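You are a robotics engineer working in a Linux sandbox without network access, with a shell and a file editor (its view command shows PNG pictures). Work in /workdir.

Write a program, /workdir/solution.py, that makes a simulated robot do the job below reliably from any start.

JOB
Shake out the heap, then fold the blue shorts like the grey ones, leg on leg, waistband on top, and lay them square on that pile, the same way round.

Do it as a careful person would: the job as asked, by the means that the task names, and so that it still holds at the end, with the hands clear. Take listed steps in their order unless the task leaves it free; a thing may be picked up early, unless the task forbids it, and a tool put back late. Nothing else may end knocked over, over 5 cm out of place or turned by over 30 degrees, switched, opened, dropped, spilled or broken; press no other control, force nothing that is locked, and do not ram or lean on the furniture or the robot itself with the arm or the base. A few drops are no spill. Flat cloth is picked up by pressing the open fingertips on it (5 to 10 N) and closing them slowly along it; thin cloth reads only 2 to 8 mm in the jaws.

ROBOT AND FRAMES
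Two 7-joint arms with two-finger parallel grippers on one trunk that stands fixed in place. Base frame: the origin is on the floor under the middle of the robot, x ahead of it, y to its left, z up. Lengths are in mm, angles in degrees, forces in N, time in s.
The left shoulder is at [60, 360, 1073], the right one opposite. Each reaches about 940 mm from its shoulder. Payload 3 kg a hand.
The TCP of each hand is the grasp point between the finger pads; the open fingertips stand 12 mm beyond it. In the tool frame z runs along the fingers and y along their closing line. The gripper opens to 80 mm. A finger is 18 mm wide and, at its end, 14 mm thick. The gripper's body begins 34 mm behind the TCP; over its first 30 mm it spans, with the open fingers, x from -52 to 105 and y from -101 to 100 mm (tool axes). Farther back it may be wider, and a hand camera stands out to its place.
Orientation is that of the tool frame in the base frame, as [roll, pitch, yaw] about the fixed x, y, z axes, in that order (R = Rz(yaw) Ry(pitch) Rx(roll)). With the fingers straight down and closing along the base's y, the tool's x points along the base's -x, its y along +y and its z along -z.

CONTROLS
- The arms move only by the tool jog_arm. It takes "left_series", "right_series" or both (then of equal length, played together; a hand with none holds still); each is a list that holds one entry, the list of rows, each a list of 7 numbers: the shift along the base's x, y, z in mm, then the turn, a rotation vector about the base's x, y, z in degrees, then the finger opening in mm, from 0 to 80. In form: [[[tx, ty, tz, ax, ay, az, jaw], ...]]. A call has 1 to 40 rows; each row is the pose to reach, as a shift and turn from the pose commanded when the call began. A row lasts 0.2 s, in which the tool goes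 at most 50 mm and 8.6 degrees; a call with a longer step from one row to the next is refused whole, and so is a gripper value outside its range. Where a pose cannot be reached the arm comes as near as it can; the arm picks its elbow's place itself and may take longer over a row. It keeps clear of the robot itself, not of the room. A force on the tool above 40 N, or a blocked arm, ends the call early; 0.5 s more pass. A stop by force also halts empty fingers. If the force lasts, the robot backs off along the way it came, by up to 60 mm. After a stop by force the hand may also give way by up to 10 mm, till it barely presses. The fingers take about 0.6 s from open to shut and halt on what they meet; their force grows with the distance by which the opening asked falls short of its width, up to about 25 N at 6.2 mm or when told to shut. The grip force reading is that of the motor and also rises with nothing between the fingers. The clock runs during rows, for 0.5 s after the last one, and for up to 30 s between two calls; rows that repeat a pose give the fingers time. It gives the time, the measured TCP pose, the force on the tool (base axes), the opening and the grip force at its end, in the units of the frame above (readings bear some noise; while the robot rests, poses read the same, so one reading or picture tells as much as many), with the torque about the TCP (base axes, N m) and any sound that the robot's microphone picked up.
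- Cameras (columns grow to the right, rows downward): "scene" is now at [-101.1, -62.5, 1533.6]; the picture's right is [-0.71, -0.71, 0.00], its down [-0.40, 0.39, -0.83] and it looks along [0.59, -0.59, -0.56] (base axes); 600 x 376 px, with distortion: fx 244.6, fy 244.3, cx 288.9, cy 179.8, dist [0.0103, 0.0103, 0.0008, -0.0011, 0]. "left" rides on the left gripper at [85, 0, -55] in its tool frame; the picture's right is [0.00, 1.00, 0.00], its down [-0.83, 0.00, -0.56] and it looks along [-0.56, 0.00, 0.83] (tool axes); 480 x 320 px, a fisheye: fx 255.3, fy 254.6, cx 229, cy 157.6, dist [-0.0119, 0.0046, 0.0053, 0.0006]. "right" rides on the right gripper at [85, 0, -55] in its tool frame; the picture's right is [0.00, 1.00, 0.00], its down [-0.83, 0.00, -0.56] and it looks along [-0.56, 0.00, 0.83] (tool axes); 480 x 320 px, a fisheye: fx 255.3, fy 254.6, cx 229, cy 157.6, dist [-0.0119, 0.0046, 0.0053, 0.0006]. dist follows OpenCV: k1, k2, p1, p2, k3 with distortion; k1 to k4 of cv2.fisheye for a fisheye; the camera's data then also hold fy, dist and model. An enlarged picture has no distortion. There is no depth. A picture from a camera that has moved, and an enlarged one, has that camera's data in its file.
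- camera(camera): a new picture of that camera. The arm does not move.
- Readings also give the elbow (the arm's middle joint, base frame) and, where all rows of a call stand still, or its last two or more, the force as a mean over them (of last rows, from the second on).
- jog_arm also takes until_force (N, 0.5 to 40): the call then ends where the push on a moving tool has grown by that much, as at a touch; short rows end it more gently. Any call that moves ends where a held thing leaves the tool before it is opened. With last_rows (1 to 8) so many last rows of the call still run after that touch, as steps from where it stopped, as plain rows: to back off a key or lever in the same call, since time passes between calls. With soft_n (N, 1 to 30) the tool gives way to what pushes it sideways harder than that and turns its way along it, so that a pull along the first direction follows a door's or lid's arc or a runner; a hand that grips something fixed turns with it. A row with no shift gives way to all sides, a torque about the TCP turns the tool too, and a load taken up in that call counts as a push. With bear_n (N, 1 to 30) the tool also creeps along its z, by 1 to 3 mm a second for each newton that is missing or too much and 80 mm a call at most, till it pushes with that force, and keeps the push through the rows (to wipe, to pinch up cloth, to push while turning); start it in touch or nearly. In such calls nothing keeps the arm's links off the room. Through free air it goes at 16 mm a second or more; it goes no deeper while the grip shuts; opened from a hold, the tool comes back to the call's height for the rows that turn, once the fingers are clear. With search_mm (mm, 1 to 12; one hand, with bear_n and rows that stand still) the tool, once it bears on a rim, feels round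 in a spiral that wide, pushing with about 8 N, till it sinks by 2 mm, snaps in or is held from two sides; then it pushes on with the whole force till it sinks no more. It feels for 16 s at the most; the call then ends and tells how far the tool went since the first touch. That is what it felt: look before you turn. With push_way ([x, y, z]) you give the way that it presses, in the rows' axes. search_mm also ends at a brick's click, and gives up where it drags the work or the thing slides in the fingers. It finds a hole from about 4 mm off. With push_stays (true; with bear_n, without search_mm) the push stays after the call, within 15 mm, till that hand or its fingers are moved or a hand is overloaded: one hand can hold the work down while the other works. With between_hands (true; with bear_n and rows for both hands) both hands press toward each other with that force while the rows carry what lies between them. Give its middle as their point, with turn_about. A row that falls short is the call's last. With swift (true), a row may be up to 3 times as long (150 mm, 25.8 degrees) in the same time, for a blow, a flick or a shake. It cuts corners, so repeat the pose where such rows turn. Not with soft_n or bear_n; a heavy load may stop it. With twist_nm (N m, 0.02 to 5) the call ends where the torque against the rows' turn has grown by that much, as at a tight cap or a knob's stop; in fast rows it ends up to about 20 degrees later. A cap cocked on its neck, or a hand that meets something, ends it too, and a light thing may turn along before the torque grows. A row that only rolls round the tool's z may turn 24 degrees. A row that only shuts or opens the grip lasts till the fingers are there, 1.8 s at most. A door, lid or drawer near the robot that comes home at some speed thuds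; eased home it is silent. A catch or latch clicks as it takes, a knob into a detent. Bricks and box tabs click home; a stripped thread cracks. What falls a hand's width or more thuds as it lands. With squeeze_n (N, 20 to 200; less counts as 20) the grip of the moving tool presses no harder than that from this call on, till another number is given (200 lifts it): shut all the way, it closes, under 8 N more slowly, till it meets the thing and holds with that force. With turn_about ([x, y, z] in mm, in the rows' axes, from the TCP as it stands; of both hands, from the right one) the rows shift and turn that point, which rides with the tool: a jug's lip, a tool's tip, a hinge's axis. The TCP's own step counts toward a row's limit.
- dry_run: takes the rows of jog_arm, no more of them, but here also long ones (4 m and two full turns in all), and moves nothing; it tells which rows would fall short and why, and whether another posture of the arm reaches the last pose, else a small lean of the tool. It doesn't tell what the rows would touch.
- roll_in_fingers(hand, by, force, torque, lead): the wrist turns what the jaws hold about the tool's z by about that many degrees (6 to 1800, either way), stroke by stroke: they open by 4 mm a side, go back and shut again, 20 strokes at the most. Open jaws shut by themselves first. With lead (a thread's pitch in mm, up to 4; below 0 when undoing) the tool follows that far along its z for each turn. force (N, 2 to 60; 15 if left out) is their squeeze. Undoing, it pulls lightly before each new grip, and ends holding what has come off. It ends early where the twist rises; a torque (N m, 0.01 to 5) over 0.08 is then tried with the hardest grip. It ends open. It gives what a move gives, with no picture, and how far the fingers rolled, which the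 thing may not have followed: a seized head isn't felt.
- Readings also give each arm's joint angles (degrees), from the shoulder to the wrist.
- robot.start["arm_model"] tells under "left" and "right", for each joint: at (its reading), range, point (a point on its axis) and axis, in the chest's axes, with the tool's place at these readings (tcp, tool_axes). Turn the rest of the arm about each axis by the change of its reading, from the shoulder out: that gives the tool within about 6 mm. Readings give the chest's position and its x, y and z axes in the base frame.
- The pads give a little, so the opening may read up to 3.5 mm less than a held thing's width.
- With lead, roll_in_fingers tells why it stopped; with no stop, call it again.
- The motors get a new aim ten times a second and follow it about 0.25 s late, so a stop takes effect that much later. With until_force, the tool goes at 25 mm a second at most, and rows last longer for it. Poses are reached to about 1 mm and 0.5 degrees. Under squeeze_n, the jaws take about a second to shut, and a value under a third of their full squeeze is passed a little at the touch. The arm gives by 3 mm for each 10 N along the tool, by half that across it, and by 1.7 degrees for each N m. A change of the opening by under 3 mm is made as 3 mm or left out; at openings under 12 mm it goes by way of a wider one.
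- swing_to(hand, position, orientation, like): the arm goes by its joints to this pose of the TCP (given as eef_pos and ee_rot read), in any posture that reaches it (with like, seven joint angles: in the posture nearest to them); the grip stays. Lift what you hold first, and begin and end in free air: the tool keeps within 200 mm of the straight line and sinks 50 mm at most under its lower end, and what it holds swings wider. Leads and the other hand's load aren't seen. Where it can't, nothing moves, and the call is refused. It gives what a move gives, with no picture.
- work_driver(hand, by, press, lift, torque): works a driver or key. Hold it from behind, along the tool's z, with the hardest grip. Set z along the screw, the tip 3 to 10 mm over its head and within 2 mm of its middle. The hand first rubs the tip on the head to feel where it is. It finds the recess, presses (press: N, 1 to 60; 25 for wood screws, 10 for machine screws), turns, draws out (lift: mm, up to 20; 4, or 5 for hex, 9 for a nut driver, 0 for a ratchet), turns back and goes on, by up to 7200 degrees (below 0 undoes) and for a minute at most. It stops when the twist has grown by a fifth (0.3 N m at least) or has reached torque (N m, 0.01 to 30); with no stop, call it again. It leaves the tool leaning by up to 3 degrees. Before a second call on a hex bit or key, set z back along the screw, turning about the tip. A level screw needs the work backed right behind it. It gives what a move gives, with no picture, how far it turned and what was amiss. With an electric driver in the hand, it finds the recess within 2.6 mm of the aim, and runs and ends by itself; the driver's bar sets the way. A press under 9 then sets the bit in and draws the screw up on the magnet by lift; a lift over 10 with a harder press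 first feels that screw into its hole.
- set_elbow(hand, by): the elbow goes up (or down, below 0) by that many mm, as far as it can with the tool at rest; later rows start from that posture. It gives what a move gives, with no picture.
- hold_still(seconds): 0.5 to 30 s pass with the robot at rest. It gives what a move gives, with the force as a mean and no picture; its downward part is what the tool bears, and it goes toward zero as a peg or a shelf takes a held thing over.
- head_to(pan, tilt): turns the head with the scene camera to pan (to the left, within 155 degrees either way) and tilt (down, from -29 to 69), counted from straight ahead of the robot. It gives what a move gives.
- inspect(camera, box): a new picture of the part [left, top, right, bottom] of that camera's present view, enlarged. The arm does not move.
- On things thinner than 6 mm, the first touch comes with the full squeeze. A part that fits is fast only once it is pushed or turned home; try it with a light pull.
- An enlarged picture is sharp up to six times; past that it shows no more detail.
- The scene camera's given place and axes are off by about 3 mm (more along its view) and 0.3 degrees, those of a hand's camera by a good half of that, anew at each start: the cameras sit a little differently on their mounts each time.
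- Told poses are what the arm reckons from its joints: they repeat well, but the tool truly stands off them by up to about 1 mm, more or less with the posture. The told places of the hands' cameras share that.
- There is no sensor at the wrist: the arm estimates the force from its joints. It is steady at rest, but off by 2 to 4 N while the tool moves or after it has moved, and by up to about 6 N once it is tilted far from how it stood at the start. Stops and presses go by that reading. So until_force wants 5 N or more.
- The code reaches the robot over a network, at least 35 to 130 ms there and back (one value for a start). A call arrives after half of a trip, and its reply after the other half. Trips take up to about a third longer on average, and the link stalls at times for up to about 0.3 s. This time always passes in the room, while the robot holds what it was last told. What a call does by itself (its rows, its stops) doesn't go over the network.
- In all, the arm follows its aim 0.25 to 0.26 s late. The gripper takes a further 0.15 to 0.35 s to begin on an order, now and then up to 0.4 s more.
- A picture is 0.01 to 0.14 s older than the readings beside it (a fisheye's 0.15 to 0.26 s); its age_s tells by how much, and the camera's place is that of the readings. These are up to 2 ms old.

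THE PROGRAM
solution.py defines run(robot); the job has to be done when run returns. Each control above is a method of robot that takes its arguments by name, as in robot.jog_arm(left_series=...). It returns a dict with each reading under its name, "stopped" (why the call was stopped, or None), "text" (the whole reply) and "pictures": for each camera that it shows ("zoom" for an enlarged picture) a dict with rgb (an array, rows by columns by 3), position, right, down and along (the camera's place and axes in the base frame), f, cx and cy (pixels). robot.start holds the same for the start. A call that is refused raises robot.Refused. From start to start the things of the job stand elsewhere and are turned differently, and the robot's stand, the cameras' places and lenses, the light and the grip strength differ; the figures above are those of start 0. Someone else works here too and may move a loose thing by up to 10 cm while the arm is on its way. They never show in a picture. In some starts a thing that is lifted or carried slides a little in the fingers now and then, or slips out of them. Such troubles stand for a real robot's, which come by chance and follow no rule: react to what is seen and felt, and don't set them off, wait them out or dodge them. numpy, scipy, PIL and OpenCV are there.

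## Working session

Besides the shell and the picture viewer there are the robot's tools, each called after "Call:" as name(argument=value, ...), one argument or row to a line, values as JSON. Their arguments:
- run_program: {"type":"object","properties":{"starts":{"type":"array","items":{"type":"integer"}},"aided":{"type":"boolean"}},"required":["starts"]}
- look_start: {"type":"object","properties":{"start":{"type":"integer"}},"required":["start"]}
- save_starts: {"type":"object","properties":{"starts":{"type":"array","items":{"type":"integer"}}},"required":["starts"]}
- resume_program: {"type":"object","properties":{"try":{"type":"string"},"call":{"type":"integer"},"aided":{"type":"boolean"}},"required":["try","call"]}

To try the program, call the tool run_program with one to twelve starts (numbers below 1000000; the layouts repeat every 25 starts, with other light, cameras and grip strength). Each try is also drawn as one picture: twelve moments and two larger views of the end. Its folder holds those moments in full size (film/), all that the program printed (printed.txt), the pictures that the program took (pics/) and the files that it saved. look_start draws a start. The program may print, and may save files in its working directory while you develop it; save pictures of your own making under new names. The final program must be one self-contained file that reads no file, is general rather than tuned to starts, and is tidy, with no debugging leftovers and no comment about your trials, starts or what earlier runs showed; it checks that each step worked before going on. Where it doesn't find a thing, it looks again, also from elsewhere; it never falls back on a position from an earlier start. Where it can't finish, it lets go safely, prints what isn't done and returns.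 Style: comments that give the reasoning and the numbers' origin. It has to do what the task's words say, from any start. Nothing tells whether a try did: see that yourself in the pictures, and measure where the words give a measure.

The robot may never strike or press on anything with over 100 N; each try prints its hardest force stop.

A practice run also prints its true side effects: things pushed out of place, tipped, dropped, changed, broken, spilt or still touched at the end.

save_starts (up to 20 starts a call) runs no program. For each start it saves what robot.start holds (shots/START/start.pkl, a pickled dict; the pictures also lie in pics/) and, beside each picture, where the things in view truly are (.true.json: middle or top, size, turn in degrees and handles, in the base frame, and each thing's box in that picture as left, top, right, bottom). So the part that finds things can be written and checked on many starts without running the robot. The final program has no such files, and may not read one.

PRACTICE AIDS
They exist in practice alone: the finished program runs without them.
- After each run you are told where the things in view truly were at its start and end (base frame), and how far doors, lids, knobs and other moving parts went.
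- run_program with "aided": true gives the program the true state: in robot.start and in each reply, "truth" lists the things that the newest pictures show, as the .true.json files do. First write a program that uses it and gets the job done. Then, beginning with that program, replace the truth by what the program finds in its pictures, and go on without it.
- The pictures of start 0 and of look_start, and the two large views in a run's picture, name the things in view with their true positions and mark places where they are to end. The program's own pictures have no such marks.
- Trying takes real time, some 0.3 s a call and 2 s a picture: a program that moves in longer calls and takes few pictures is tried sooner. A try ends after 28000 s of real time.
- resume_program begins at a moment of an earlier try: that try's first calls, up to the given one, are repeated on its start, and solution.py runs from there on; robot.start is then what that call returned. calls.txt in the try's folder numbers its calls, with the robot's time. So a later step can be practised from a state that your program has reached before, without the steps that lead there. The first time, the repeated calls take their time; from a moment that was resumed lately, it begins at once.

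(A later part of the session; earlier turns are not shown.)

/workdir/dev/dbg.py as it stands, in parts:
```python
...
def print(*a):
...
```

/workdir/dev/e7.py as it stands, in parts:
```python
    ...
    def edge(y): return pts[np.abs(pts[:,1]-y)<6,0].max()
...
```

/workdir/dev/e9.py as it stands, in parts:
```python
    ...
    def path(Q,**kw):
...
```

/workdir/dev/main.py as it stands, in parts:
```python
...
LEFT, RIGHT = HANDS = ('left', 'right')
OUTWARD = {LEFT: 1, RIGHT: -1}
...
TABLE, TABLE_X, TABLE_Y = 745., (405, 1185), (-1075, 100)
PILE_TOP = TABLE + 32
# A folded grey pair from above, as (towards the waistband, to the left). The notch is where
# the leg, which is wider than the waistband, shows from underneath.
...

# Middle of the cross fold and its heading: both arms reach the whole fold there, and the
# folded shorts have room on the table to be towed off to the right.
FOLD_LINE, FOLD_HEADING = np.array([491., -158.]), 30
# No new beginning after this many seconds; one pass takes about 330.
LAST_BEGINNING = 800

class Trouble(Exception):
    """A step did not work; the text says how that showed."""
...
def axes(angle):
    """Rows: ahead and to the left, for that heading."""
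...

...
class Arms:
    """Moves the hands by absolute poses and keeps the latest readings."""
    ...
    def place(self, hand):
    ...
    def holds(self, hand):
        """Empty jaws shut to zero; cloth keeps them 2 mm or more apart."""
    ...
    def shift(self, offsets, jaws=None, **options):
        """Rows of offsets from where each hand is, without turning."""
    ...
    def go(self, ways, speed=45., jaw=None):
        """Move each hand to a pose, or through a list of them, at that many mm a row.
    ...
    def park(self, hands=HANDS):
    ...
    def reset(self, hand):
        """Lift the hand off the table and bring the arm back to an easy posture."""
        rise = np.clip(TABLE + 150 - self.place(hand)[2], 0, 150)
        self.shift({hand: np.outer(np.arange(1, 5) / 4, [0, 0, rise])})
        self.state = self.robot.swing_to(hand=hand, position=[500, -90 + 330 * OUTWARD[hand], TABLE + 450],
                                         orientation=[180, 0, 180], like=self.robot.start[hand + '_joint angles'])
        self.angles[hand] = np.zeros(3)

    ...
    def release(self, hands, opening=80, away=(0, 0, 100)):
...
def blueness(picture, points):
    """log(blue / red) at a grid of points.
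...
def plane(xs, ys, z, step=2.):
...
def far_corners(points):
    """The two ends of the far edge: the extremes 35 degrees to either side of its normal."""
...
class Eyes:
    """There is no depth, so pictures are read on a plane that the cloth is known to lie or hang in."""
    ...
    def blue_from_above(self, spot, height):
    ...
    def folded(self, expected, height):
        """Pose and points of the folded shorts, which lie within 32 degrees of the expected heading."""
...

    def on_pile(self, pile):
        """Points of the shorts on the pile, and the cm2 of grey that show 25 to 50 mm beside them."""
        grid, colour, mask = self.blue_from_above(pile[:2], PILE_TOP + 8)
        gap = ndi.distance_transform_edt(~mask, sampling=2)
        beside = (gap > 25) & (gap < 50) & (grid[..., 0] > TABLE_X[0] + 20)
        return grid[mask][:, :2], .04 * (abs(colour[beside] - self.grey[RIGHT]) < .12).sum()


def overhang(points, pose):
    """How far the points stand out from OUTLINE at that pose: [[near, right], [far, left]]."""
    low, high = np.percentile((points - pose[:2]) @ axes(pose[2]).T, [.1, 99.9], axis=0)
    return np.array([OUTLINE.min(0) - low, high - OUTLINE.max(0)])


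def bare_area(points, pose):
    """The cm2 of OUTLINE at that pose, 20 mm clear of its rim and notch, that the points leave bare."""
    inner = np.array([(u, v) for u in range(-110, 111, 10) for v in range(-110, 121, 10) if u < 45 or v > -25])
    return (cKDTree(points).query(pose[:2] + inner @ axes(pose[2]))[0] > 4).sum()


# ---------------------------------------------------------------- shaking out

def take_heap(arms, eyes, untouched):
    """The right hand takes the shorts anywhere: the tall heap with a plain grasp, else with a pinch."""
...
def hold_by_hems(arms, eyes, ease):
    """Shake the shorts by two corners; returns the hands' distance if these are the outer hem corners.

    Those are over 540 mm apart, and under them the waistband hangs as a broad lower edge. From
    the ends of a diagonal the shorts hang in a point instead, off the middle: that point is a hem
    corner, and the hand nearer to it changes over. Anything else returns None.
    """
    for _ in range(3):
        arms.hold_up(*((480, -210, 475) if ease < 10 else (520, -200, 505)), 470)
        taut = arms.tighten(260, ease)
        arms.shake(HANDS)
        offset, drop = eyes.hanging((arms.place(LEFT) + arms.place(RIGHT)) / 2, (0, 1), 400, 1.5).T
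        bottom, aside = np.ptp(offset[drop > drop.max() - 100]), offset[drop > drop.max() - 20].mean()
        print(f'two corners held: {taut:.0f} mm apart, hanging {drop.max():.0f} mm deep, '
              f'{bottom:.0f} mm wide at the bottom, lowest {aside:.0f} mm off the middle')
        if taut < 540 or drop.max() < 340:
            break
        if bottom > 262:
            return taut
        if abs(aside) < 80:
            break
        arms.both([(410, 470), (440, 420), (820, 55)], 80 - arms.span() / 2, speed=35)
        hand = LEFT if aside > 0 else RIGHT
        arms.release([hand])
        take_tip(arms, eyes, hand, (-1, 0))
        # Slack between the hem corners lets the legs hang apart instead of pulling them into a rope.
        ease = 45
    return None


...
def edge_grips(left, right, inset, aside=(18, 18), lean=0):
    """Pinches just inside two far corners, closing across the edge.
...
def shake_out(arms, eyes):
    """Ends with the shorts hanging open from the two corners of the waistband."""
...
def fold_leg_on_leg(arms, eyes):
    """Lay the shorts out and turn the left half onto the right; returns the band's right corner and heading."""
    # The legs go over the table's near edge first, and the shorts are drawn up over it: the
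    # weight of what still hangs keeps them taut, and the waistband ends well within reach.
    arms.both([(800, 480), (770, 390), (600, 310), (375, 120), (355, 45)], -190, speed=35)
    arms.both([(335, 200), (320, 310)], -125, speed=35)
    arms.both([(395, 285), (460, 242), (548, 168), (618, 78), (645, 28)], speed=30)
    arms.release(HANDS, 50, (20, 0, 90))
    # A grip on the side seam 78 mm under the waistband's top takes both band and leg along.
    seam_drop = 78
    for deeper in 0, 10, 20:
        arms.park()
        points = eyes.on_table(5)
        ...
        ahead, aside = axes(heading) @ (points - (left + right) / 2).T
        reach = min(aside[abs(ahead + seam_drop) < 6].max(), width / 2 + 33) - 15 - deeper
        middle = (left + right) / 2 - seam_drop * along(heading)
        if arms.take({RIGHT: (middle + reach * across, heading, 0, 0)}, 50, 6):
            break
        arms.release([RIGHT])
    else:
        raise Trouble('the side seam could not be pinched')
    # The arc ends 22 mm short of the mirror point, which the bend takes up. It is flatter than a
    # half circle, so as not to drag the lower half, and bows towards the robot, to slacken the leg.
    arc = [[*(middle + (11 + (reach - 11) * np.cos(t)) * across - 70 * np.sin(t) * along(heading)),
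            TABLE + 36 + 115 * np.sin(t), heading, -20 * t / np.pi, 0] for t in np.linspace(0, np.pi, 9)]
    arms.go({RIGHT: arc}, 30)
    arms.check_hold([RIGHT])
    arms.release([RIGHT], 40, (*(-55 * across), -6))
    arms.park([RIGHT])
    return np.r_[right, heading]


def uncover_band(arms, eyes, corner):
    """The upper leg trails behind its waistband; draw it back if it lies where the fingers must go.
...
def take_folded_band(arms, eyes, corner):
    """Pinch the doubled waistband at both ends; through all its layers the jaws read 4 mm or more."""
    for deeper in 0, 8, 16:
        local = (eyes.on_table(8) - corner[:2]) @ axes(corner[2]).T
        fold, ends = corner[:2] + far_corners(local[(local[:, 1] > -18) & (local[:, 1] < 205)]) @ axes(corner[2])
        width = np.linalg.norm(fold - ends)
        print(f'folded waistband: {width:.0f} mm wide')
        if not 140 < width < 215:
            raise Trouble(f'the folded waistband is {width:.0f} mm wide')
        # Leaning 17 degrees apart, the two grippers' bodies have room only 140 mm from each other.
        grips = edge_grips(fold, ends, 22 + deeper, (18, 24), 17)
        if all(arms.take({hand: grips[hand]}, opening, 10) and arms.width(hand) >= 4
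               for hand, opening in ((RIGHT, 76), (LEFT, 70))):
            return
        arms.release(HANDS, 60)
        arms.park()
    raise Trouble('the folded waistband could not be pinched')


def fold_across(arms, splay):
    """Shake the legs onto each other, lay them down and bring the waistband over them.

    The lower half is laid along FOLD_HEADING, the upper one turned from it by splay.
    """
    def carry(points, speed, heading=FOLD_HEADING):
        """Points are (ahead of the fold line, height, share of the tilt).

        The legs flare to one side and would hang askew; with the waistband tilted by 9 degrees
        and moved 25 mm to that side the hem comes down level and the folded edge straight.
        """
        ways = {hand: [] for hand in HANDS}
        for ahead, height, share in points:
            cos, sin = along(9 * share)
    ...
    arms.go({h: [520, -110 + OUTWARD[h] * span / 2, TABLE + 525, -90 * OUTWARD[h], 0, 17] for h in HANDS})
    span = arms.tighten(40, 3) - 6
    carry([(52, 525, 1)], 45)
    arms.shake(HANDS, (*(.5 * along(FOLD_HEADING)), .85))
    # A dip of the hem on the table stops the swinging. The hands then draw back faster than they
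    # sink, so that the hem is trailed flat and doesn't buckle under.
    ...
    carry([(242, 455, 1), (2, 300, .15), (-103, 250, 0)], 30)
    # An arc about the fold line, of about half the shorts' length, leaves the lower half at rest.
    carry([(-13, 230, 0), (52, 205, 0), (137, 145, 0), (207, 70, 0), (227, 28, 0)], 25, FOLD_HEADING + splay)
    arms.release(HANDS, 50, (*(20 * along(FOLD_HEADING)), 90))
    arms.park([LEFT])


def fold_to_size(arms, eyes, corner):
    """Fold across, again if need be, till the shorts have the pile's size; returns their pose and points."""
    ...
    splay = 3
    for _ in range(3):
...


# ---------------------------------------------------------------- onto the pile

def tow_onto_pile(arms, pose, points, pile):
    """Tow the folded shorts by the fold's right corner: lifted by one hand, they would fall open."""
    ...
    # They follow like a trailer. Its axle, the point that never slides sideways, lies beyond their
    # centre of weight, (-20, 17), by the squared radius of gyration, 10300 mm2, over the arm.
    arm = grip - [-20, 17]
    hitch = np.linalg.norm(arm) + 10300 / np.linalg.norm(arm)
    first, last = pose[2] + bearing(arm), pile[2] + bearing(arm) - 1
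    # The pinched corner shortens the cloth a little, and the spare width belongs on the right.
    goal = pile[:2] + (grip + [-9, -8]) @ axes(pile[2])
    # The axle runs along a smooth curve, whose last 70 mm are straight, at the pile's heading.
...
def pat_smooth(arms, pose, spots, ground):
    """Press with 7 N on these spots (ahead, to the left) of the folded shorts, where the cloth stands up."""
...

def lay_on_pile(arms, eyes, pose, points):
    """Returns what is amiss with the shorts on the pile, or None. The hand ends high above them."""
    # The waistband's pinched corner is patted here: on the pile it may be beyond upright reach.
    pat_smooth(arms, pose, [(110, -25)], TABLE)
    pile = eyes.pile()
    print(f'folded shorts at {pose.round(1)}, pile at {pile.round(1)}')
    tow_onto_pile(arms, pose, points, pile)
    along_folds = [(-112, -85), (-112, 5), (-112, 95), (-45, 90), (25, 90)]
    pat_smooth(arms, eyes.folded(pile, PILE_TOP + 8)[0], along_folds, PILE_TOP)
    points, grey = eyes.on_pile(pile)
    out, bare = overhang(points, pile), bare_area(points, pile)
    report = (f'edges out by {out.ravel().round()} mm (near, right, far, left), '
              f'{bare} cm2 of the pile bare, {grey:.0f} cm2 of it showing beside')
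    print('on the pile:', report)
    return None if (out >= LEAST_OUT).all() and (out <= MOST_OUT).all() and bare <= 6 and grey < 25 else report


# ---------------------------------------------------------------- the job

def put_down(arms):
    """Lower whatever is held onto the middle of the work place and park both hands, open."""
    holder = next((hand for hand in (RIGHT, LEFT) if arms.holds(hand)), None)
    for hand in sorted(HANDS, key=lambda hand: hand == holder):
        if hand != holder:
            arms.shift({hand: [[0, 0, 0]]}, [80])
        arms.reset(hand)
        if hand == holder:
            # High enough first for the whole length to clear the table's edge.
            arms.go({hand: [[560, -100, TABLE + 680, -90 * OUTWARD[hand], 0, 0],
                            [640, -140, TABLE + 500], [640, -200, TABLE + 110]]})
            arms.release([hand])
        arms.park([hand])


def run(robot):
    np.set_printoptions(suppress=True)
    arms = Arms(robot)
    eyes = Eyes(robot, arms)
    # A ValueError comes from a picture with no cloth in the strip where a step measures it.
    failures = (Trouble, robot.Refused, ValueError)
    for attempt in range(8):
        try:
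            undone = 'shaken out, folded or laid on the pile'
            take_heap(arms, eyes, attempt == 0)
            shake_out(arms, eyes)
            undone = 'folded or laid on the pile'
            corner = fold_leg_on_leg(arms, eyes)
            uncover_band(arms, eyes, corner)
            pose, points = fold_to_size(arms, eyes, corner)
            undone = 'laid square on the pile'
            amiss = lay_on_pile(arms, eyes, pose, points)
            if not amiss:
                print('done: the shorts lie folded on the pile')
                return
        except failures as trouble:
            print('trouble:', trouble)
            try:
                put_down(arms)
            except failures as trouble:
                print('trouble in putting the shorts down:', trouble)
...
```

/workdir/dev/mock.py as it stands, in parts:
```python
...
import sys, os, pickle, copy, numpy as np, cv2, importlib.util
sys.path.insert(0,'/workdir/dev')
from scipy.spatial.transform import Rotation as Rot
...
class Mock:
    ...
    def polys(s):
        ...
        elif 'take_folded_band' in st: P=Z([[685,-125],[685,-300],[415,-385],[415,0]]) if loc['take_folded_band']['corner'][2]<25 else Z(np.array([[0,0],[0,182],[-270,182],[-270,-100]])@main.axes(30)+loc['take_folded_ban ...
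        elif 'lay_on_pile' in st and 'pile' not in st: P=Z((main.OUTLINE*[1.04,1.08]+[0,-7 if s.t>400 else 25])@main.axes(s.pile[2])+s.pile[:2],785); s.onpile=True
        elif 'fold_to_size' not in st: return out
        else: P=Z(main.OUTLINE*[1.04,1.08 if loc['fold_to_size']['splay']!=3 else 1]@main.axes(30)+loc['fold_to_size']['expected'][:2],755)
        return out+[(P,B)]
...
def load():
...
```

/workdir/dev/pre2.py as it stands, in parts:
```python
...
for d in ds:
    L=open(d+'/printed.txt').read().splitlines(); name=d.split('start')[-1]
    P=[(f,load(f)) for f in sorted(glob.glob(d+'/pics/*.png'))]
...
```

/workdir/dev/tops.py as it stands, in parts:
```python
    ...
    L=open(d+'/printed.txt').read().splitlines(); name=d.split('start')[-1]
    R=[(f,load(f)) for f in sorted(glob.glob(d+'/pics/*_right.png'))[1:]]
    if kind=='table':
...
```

View /workdir/v1.png

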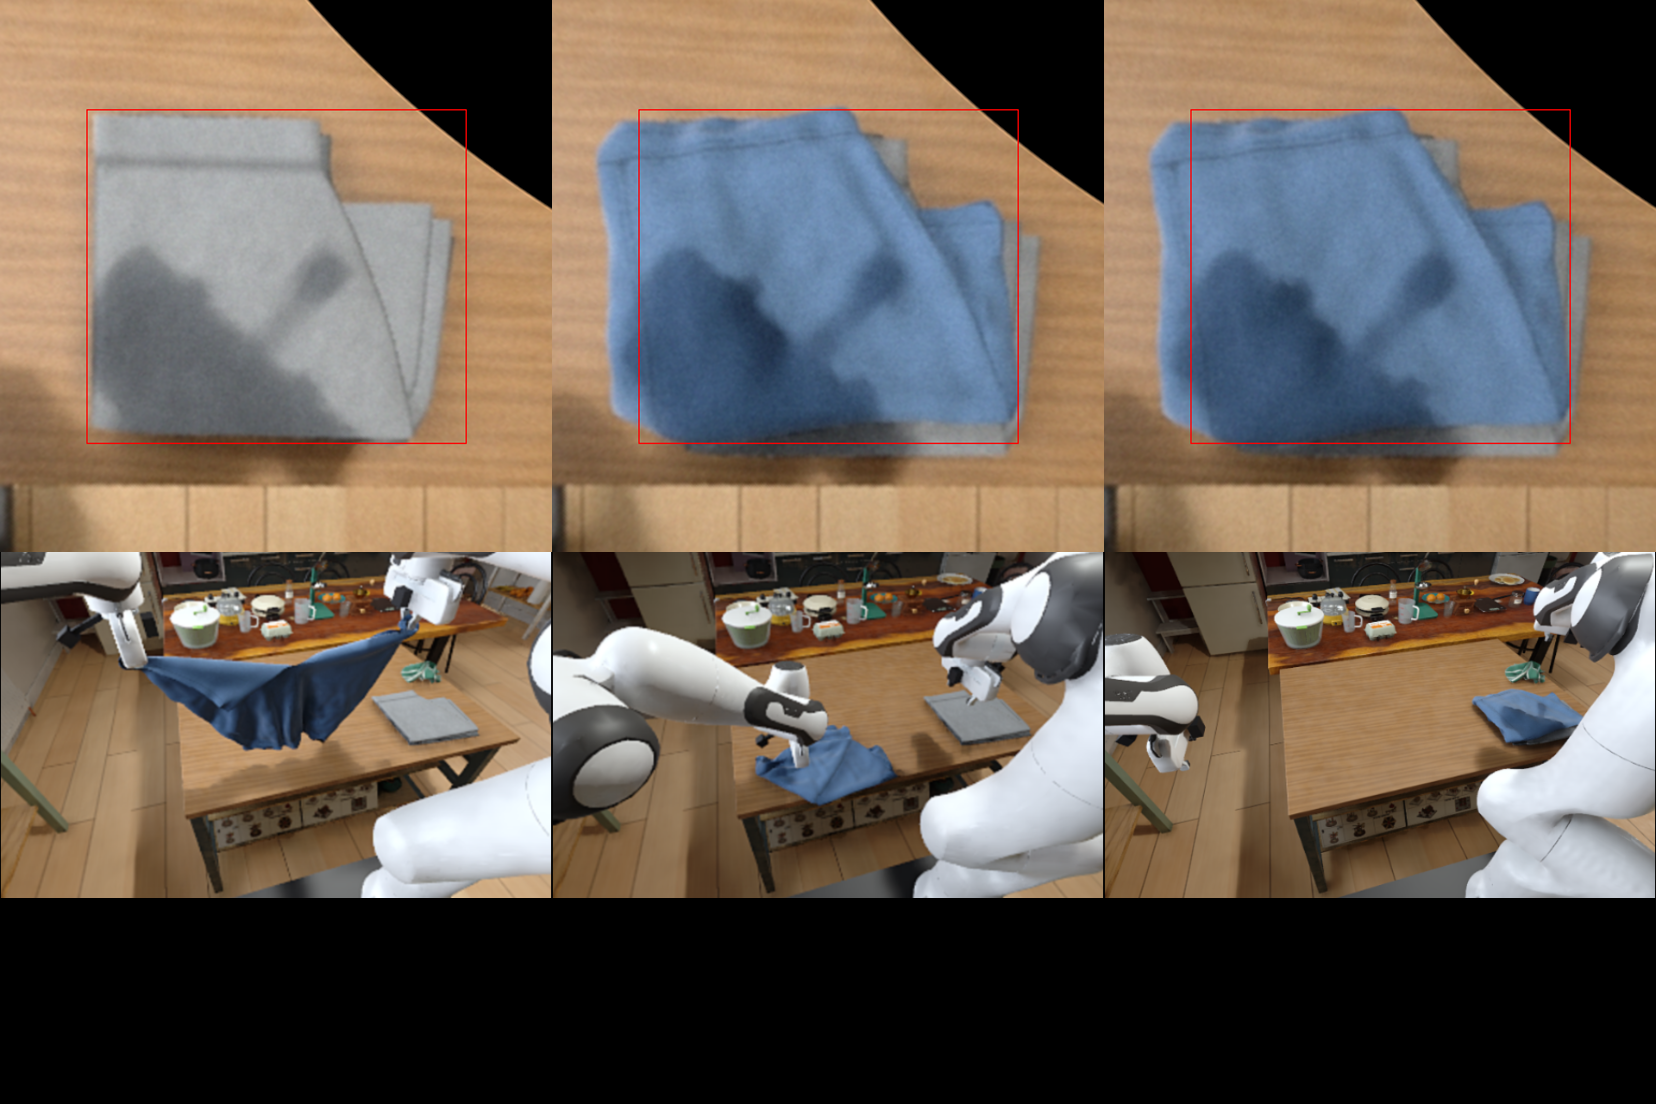

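```bash
cd /workdir; python3 - <<'E'
s=open('dev/main.py').read()
def rep(a,b):
    global s
    assert s.count(a)==1,(s.count(a),a); s=s.replace(a,b)
def between(a,b,new):
    global s
    i=s.index(a); j=s.index(b,i) if b else len(s); s=s[:i]+new+s[j:]
between("# A folded grey pair from above","# Middle of the cross fold",'''# The flat top of a folded grey pair from above, as (towards the waistband, to the left). The
# notch is where the legs, which are wider than the waistband, show from underneath.
OUTLINE = np.array([(-131, 140), (131, 140), (131, -44), (69, -65), (66, -140), (-95, -140), (-131, -122)], float)
# Its edges as [[near, right], [far, left]], with the rounded rim and the lower leg's hem corner.
EDGES = np.array([[-137, -168], [137, 144]])

''')
rep("LAST_BEGINNING = 800","LAST_BEGINNING = 1500")
between("    def on_pile(self","# ---------------------------------------------------------------- shaking out",'''    def on_pile(self, pile):
        """Points of the shorts on the pile, and the cm2 of grey that show outside the pile's old place."""
        grid, colour, mask = self.blue_from_above(pile[:2], PILE_TOP + 8)
        local = (grid[..., :2] - pile[:2]) @ axes(pile[2]).T
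        outside = np.maximum(EDGES[0] - local, local - EDGES[1]).max(-1)
        # The blurred rim between blue and wood looks grey too, but is only a few mm wide.
        grey = ndi.binary_opening(abs(colour - self.grey[RIGHT]) < .15, iterations=2)
        return grid[mask][:, :2], .04 * grey[(outside > 8) & (outside < 40) & (grid[..., 0] > TABLE_X[0] + 15)].sum()


def overhang(points, pose):
    """How far the points stand out from EDGES at that pose: [[near, right], [far, left]]."""
    extent = np.percentile((points - pose[:2]) @ axes(pose[2]).T, [.1, 99.9], axis=0)
    return (extent - EDGES) * [[-1], [1]]


def bare_area(points, pose):
    """The cm2 of OUTLINE at that pose, 30 mm clear of its rim and notch, that the points leave bare."""
    inner = np.array([(u, v) for u in range(-100, 101, 10) for v in range(-110, 111, 10) if u < 40 or v > -25])
    return (cKDTree(points).query(pose[:2] + inner @ axes(pose[2]))[0] > 4).sum()


''')
rep('''        # Slack between the hem corners lets the legs hang apart instead of pulling them into a rope.
''','''        # With slack between the two hem corners the waistband sinks into view as the lowest edge.
''')
rep('''    # The legs go over the table's near edge first, and the shorts are drawn up over it: the
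    # weight of what still hangs keeps them taut, and the waistband ends well within reach.
''','''    # Spread out flat once, hems first, the legs lie smooth. The waistband is then carried back
    # over them, so that it ends within both arms' reach and no leg hangs off the table.
''')
rep('''    # The arc ends 22 mm short of the mirror point, which the bend takes up. It is flatter than a
    # half circle, so as not to drag the lower half, and bows towards the robot, to slacken the leg.
    arc = [[*(middle + (11 + (reach - 11) * np.cos(t))''','''    # The arc ends 34 mm short of the mirror point: the pinch draws the shorts 13 mm its way, which
    # counts twice, and the bend takes up the rest. It is flatter than a half circle, so as not
    # to drag the lower half, and bows towards the robot, to slacken the leg.
    arc = [[*(middle + (17 + (reach - 17) * np.cos(t))''')
rep('''        fold, ends = corner[:2] + far_corners(local[(local[:, 1] > -18) & (local[:, 1] < 205)]) @ axes(corner[2])
''','''        # Cloth beyond the corner is the upper end overshooting; a grip there would miss the lower.
        fold, ends = corner[:2] + far_corners(local[(local[:, 1] > 4) & (local[:, 1] < 205)]) @ axes(corner[2])
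''')
rep('''        # Leaning 17 degrees apart, the two grippers' bodies have room only 140 mm from each other.
        grips = edge_grips(fold, ends, 22 + deeper, (18, 24), 17)''','''        # The hands lean 17 degrees apart to leave room between their bodies.
        grips = edge_grips(fold, ends, 22 + deeper, (18, 20), 17)''')
rep('''def fold_across(arms, splay):
    """Shake the legs onto each other, lay them down and bring the waistband over them.

    The lower half is laid along FOLD_HEADING, the upper one turned from it by splay.
    """
''','''def fold_across(arms):
    """Shake the legs onto each other, lay them down and bring the waistband over them."""
''')
rep('''    # An arc about the fold line, of about half the shorts' length, leaves the lower half at rest.
''','''    # An arc about the fold line, of about half the shorts' length, leaves the lower half at rest.
    # The flared side's weight skews the upper half to the right; 6 degrees to the left square it.
''')
rep("25, FOLD_HEADING + splay)","25, FOLD_HEADING + 6)")
between("def fold_to_size","# ---------------------------------------------------------------- onto the pile",'''def check_fold(arms, eyes):
    """Pose and points of the folded shorts, if they have about the size and shape of the grey ones."""
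    pose, points = eyes.folded(np.r_[FOLD_LINE + [127, -35] @ axes(FOLD_HEADING), FOLD_HEADING], TABLE + 10)
    excess, bare = overhang(points, pose).sum(0), bare_area(points, pose)
    print(f'folded: length {excess[0]:+.0f} mm, width {excess[1]:+.0f} mm off the grey ones, {bare} cm2 bare')
    # The task allows 25 mm. With no time to begin again, a rougher fold on the pile is better than none.
    if abs(excess).max() > (40 if arms.state['t'] > LAST_BEGINNING else 22) or bare > 6:
        raise Trouble("the folded shorts do not have the pile's size and shape")
    return pose, points


''')
rep("centre of weight, (-20, 17), by","centre of weight, (-20, 5), by")
rep("arm = grip - [-20, 17]","arm = grip - [-20, 5]")
rep('''    # The pinched corner shortens the cloth a little, and the spare width belongs on the right.
    goal = pile[:2] + (grip + [-9, -8]) @ axes(pile[2])''','''    # The towed corner stretches and springs back, so the hand goes about 12 mm past its place.
    goal = pile[:2] + (grip + [-10, -6]) @ axes(pile[2])''')
between("def lay_on_pile","# ---------------------------------------------------------------- the job",'''def lay_on_pile(arms, eyes, pose, points):
    """Tow the shorts onto the pile, pat them smooth and measure them; the hand ends high above them."""
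    # The waistband's pinched corner is patted here: on the pile it may be beyond upright reach.
    pat_smooth(arms, pose, [(110, -35)], TABLE)
    pile = eyes.pile()
    print(f'folded shorts at {pose.round(1)}, pile at {pile.round(1)}')
    tow_onto_pile(arms, pose, points, pile)
    along_folds = [(-112, -100), (-112, -5), (-112, 90), (-45, 85), (25, 85)]
    pat_smooth(arms, eyes.folded(pile, PILE_TOP + 8)[0], along_folds, PILE_TOP)
    points, stray = eyes.on_pile(pile)
    out, bare = overhang(points, pile), bare_area(points, pile)
    print(f'on the pile: edges out by {out.ravel().round()} mm (near, right, far, left), '
          f'{bare} cm2 of the pile bare, {stray:.0f} cm2 of it out of place')
    # The task's limits, 25 mm off in size or edges and 15 sticking out, less what a picture may err.
    if abs(out.sum(0)).max() > 18 or out.min() < -21 or out.max() > 13 or bare > 6 or stray > 8:
        raise Trouble('the shorts do not lie square on the pile')


''')
between("def put_down",None,'''def put_down(arms):
    """Lower whatever is held onto the middle of the work place and park both arms in a fresh posture."""
    holder = next((hand for hand in (RIGHT, LEFT) if arms.holds(hand)), None)
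    for hand in sorted(HANDS, key=lambda hand: hand == holder):
        if hand != holder:
            arms.shift({hand: [[0, 0, 0]]}, [80])
        arms.reset(hand)
        if hand == holder:
            # High enough first for the whole length to clear the table's edge.
            arms.go({hand: [[560, -100, TABLE + 680, -90 * OUTWARD[hand], 0, 0],
                            [640, -140, TABLE + 500], [640, -200, TABLE + 110]]})
            arms.release([hand])
        arms.park([hand])


def run(robot):
    np.set_printoptions(suppress=True)
    arms = Arms(robot)
    eyes = Eyes(robot, arms)
    # A ValueError comes from a picture with no cloth in the strip where a step measures it.
    failures = (Trouble, robot.Refused, ValueError)
    for attempt in range(8):
        try:
            undone = 'shaken out, folded or laid on the pile'
            take_heap(arms, eyes, attempt == 0)
            shake_out(arms, eyes)
            undone = 'folded or laid on the pile'
            corner = fold_leg_on_leg(arms, eyes)
            uncover_band(arms, eyes, corner)
            take_folded_band(arms, eyes, corner)
            fold_across(arms)
            pose, points = check_fold(arms, eyes)
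            undone = 'laid square on the pile'
            lay_on_pile(arms, eyes, pose, points)
            print('done: the shorts lie folded on the pile')
            return
        except failures as trouble:
            print('trouble:', trouble)
        try:
            put_down(arms)
        except failures as trouble:
            print('trouble in putting the shorts down:', trouble)
            arms.shift({h: [[0, 0, 0]] for h in HANDS}, [80])
        if arms.state['t'] > LAST_BEGINNING:
            break
    print(f'not done: the shorts are not {undone}')
''')
open('dev/main.py','w').write(s)
m=open('dev/mock.py').read()
m=m.replace("[1.04,1.08]+[0,-7 if s.t>400 else 25]","[1.04,1.1]+[0,-12 if s.t>400 else 25]").replace("elif 'fold_to_size' not in st","elif 'check_fold' not in st")
i=m.index("        else: P=Z(main.OUTLINE*[1.04,1.08 if"); j=m.index("\n",i)
m=m[:i]+"        else: P=Z(main.OUTLINE*[1.04,1.1]@main.axes(31)+[620,-122],755)"+m[j:]
open('dev/mock.py','w').write(m)
E
cp dev/main.py solution.py; awk 'length>120' solution.py; python3 -m pyflakes solution.py 2>/dev/null; rm -f /tmp/mock/*; python3 dev/mock.py 7 2>&1 | grep -E "MOCK|pile|trouble|total|Error|folded|swing"
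python3 - <<'E'
import sys,re,glob
sys.path.insert(0,'/workdir/dev')
from viz import *
import main
num=lambda s:np.array([float(x) for x in s[s.rindex('[')+1:s.rindex(']')].split()])
exp=np.r_[main.FOLD_LINE+[127,-35]@main.axes(30),30]
class E(main.Eyes):
    def __init__(s): s.grey={}
    def from_above(s,spot,height):
        grid = main.plane((max(spot[0] - 300, 385), spot[0] + 300), (spot[1] - 330, spot[1] + 330), height)
        return grid, main.blueness(s.p,grid)
for d in sorted(glob.glob('/workdir/runs/032*')):
    L=open(d+'/printed.txt').read().splitlines(); P=[l for l in L if 'pile at' in l]
    if not P: continue
    pile=num(P[0]); R=[load(f) for f in sorted(glob.glob(d+'/pics/*_right.png'))[1:]]
    i=[i for i,p in enumerate(R) if np.linalg.norm(np.array(p['position'][:2])-pile[:2])<4][:2][-1]
    e=E(); k=max(k for k in range(i) if np.linalg.norm(np.array(R[k]['position'][:2])-exp[:2])<4)
    e.p=R[k]; pose,pts=e.folded(exp,755); t=(pose.round(1),main.overhang(pts,pose).sum(0).round(),main.bare_area(pts,pose))
    e.p=R[i-1]; g,c=e.from_above(pile,777); e.grey['right']=np.median(c[np.linalg.norm(g[...,:2]-pile[:2],axis=-1)<90])
    s0=np.nan
    bf=main.blue_patch; main.blue_patch=lambda c,g: c>-9; s0=e.on_pile(pile)[1]; main.blue_patch=bf
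    e.p=R[i+1]; pts,stray=e.on_pile(pile)
    print(d[-2:],*t,'|',main.overhang(pts,pile).ravel().round(),main.bare_area(pts,pile),'stray',round(stray,1),'bare pile stray',round(s0,1))
E
```

```text
folded waistband: 164 mm wide
folded: length -1 mm, width -4 mm off the grey ones, 0 cm2 bare
folded shorts at [ 614.3 -110.3   31.3], pile at [ 634.4 -816.2   -0.1]
on the pile: edges out by [ -1. -40.  -2.  34.] mm (near, right, far, left), 0 cm2 of the pile bare, 0 cm2 of it out of place
trouble: the shorts do not lie square on the pile
  swing left [ 16. -19.  -0. 121.  -0.  78.  15.] 0
  swing right [ -8. -21.   0. 123.   0.  79.  -8.] 0
folded waistband: 164 mm wide
folded: length -1 mm, width -4 mm off the grey ones, 0 cm2 bare
folded shorts at [ 614.2 -110.3   31.5], pile at [ 634.4 -816.2   -0.1]
on the pile: edges out by [-1. -3. -1. -2.] mm (near, right, far, left), 0 cm2 of the pile bare, 0 cm2 of it out of place
done: the shorts lie folded on the pile
total 649.2999999999994 289
37 [606.9 -91.3  29.9] [ 4. -8.] 0 | [  5. -14.  -5.   2.] 0 stray 0.0 bare pile stray 0.0Traceback (most recent call last):
  File "<stdin>", line 22, in <module>
IndexError: list index out of range
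```

```bash
cd /workdir; python3 - <<'E'
import sys,re,glob
sys.path.insert(0,'/workdir/dev')
from viz import *
import main
num=lambda s:np.array([float(x) for x in s[s.rindex('[')+1:s.rindex(']')].split()])
exp=np.r_[main.FOLD_LINE+[127,-35]@main.axes(30),30]
class E(main.Eyes):
    def __init__(s): s.grey={}
    def from_above(s,spot,height):
        grid = main.plane((max(spot[0] - 300, 385), spot[0] + 300), (spot[1] - 330, spot[1] + 330), height)
        return grid, main.blueness(s.p,grid)
for d in sorted(glob.glob('/workdir/runs/032*')):
    L=open(d+'/printed.txt').read().splitlines(); P=[l for l in L if 'pile at' in l]
    if not P: continue
    pile=num(P[0]); R=[load(f) for f in sorted(glob.glob(d+'/pics/*_right.png'))[1:]]
    I=[i for i,p in enumerate(R) if np.linalg.norm(np.array(p['position'][:2])-pile[:2])<4]
    I=[i for i in I if i-I[0]<3]; i=I[-2]
    e=E(); k=max(k for k in range(i) if np.linalg.norm(np.array(R[k]['position'][:2])-exp[:2])<4)
    e.p=R[k]; pose,pts=e.folded(exp,755); t=(pose.round(1),main.overhang(pts,pose).sum(0).round(),main.bare_area(pts,pose))
    e.p=R[i-1]; g,c=e.from_above(pile,777); e.grey['right']=np.median(c[np.linalg.norm(g[...,:2]-pile[:2],axis=-1)<90])
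    bf=main.blue_patch; main.blue_patch=lambda c,g: c>-9; s0=e.on_pile(pile)[1]; main.blue_patch=bf
    e.p=R[i+1]; pts,stray=e.on_pile(pile)
    print(d[-2:],*t,'|',main.overhang(pts,pile).ravel().round(),main.bare_area(pts,pile),'stray',round(stray,1),'bare pile stray',round(s0,1))
E
```

```text
37 [606.9 -91.3  29.9] [ 4. -8.] 0 | [  5. -14.  -5.   2.] 0 stray 0.0 bare pile stray 0.0
38 [ 612.3 -109.3   24.8] [  2. -13.] 0 | [ -5. -11.   4.   4.] 0 stray 1.3 bare pile stray 0.6
39 [ 613.8 -119.8   27.5] [ -7. -21.] 0 | [ -7. -23.   8.  -0.] 0 stray 0.0 bare pile stray 0.0
40 [589.8 -91.7  29.2] [-18.  -2.] 0 | [ -4. -20.   8.  17.] 0 stray 0.0 bare pile stray 0.0
41 [ 619.8 -119.6   29.7] [ -6. -15.] 0 | [ -0. -14.  -5.  -2.] 0 stray 0.0 bare pile stray 0.0
42 [ 613.9 -114.1   29.3] [ -7. -19.] 0 | [  4. -18.  -6.  10.] 0 stray 0.0 bare pile stray 0.0
44 [ 617.2 -110.8   26.9] [14. -1.] 0 | [ 5. -6.  4. 11.] 0 stray 0.0 bare pile stray 0.0
46 [ 617.2 -114.5   30. ] [-10.  -2.] 0 | [-11. -18.  -5.   6.] 0 stray 0.0 bare pile stray 0.0
47 [ 622.1 -114.9   32.3] [14. -2.] 0 | [ 3. -8. 10.  4.] 0 stray 0.0 bare pile stray 0.0
48 [ 607.4 -116.9   24.1] [-3.  9.] 0 | [ 1. -3. -4. 30.] 0 stray 1.7 bare pile stray 0.0
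```

```bash
cd /workdir; python3 - <<'E'
import sys,re,glob
sys.path.insert(0,'/workdir/dev')
from viz import *
import main
from scipy import ndimage as ndi
num=lambda s:np.array([float(x) for x in s[s.rindex('[')+1:s.rindex(']')].split()])
ims=[]
for d in sorted(glob.glob('/workdir/runs/032*')):
    L=open(d+'/printed.txt').read().splitlines(); P=[l for l in L if 'pile at' in l]
    if not P: continue
    pile=num(P[0]); R=[load(f) for f in sorted(glob.glob(d+'/pics/*_right.png'))[1:]]
    I=[i for i,p in enumerate(R) if np.linalg.norm(np.array(p['position'][:2])-pile[:2])<4]
    I=[i for i in I if i-I[0]<3]; i=I[-2]; spot=pile
    grid = main.plane((max(spot[0] - 300, 385), spot[0] + 300), (spot[1] - 330, spot[1] + 330), 785)
    c=main.blueness(R[i-1],grid); grey=np.median(c[np.linalg.norm(grid[...,:2]-pile[:2],axis=-1)<90])
    local = (grid[..., :2] - pile[:2]) @ main.axes(pile[2]).T
    outside = np.maximum(main.EDGES[0] - local, local - main.EDGES[1]).max(-1)
    o=[]
    for p in R[i-1],R[i+1]:
        c=main.blueness(p,grid)
        g=ndi.binary_opening(abs(c-grey)<.22,iterations=2)&(grid[...,0]>420)
        o.append([round(.04*g[(outside>t)&(outside<30)].sum(),1) for t in(0,3,5,8)])
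    print(d[-2:],*[list(map(float,x)) for x in o])
E
```

```text
37 [0.0, 0.0, 0.0, 0.0] [0.0, 0.0, 0.0, 0.0]
38 [0.0, 0.0, 0.0, 0.0] [0.0, 0.0, 0.0, 0.0]
39 [0.0, 0.0, 0.0, 0.0] [0.0, 0.0, 0.0, 0.0]
40 [0.0, 0.0, 0.0, 0.0] [0.0, 0.0, 0.0, 0.0]
41 [0.0, 0.0, 0.0, 0.0] [0.0, 0.0, 0.0, 0.0]
42 [0.0, 0.0, 0.0, 0.0] [0.0, 0.0, 0.0, 0.0]
44 [0.0, 0.0, 0.0, 0.0] [0.0, 0.0, 0.0, 0.0]
46 [0.0, 0.0, 0.0, 0.0] [0.0, 0.0, 0.0, 0.0]
47 [0.0, 0.0, 0.0, 0.0] [0.0, 0.0, 0.0, 0.0]
48 [0.0, 0.0, 0.0, 0.0] [23.7, 14.4, 8.8, 2.9]
```

```bash
cd /workdir; python3 - <<'E'
s=open('dev/main.py').read()
s=s.replace("abs(colour - self.grey[RIGHT]) < .15, iterations=2","abs(colour - self.grey[RIGHT]) < .22, iterations=2").replace("(outside > 8) & (outside < 40)","(outside > 2) & (outside < 30)")
open('dev/main.py','w').write(s)
E
cp dev/main.py solution.py; cp dev/main.py dev/main33.py; python3 dev/mock.py 2 2>&1 | grep -E "MOCK|pile|trouble|total|Error"
```

```text
folded shorts at [ 614.3 -110.3   31.3], pile at [ 605.2 -784.8   14.9]
on the pile: edges out by [ -1. -38.  -1.  35.] mm (near, right, far, left), 0 cm2 of the pile bare, 0 cm2 of it out of place
trouble: the shorts do not lie square on the pile
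folded shorts at [ 614.2 -110.3   31.5], pile at [ 605.2 -784.8   14.9]
on the pile: edges out by [-1. -2. -2. -2.] mm (near, right, far, left), 0 cm2 of the pile bare, 0 cm2 of it out of place
done: the shorts lie folded on the pile
total 641.4999999999995 284
```

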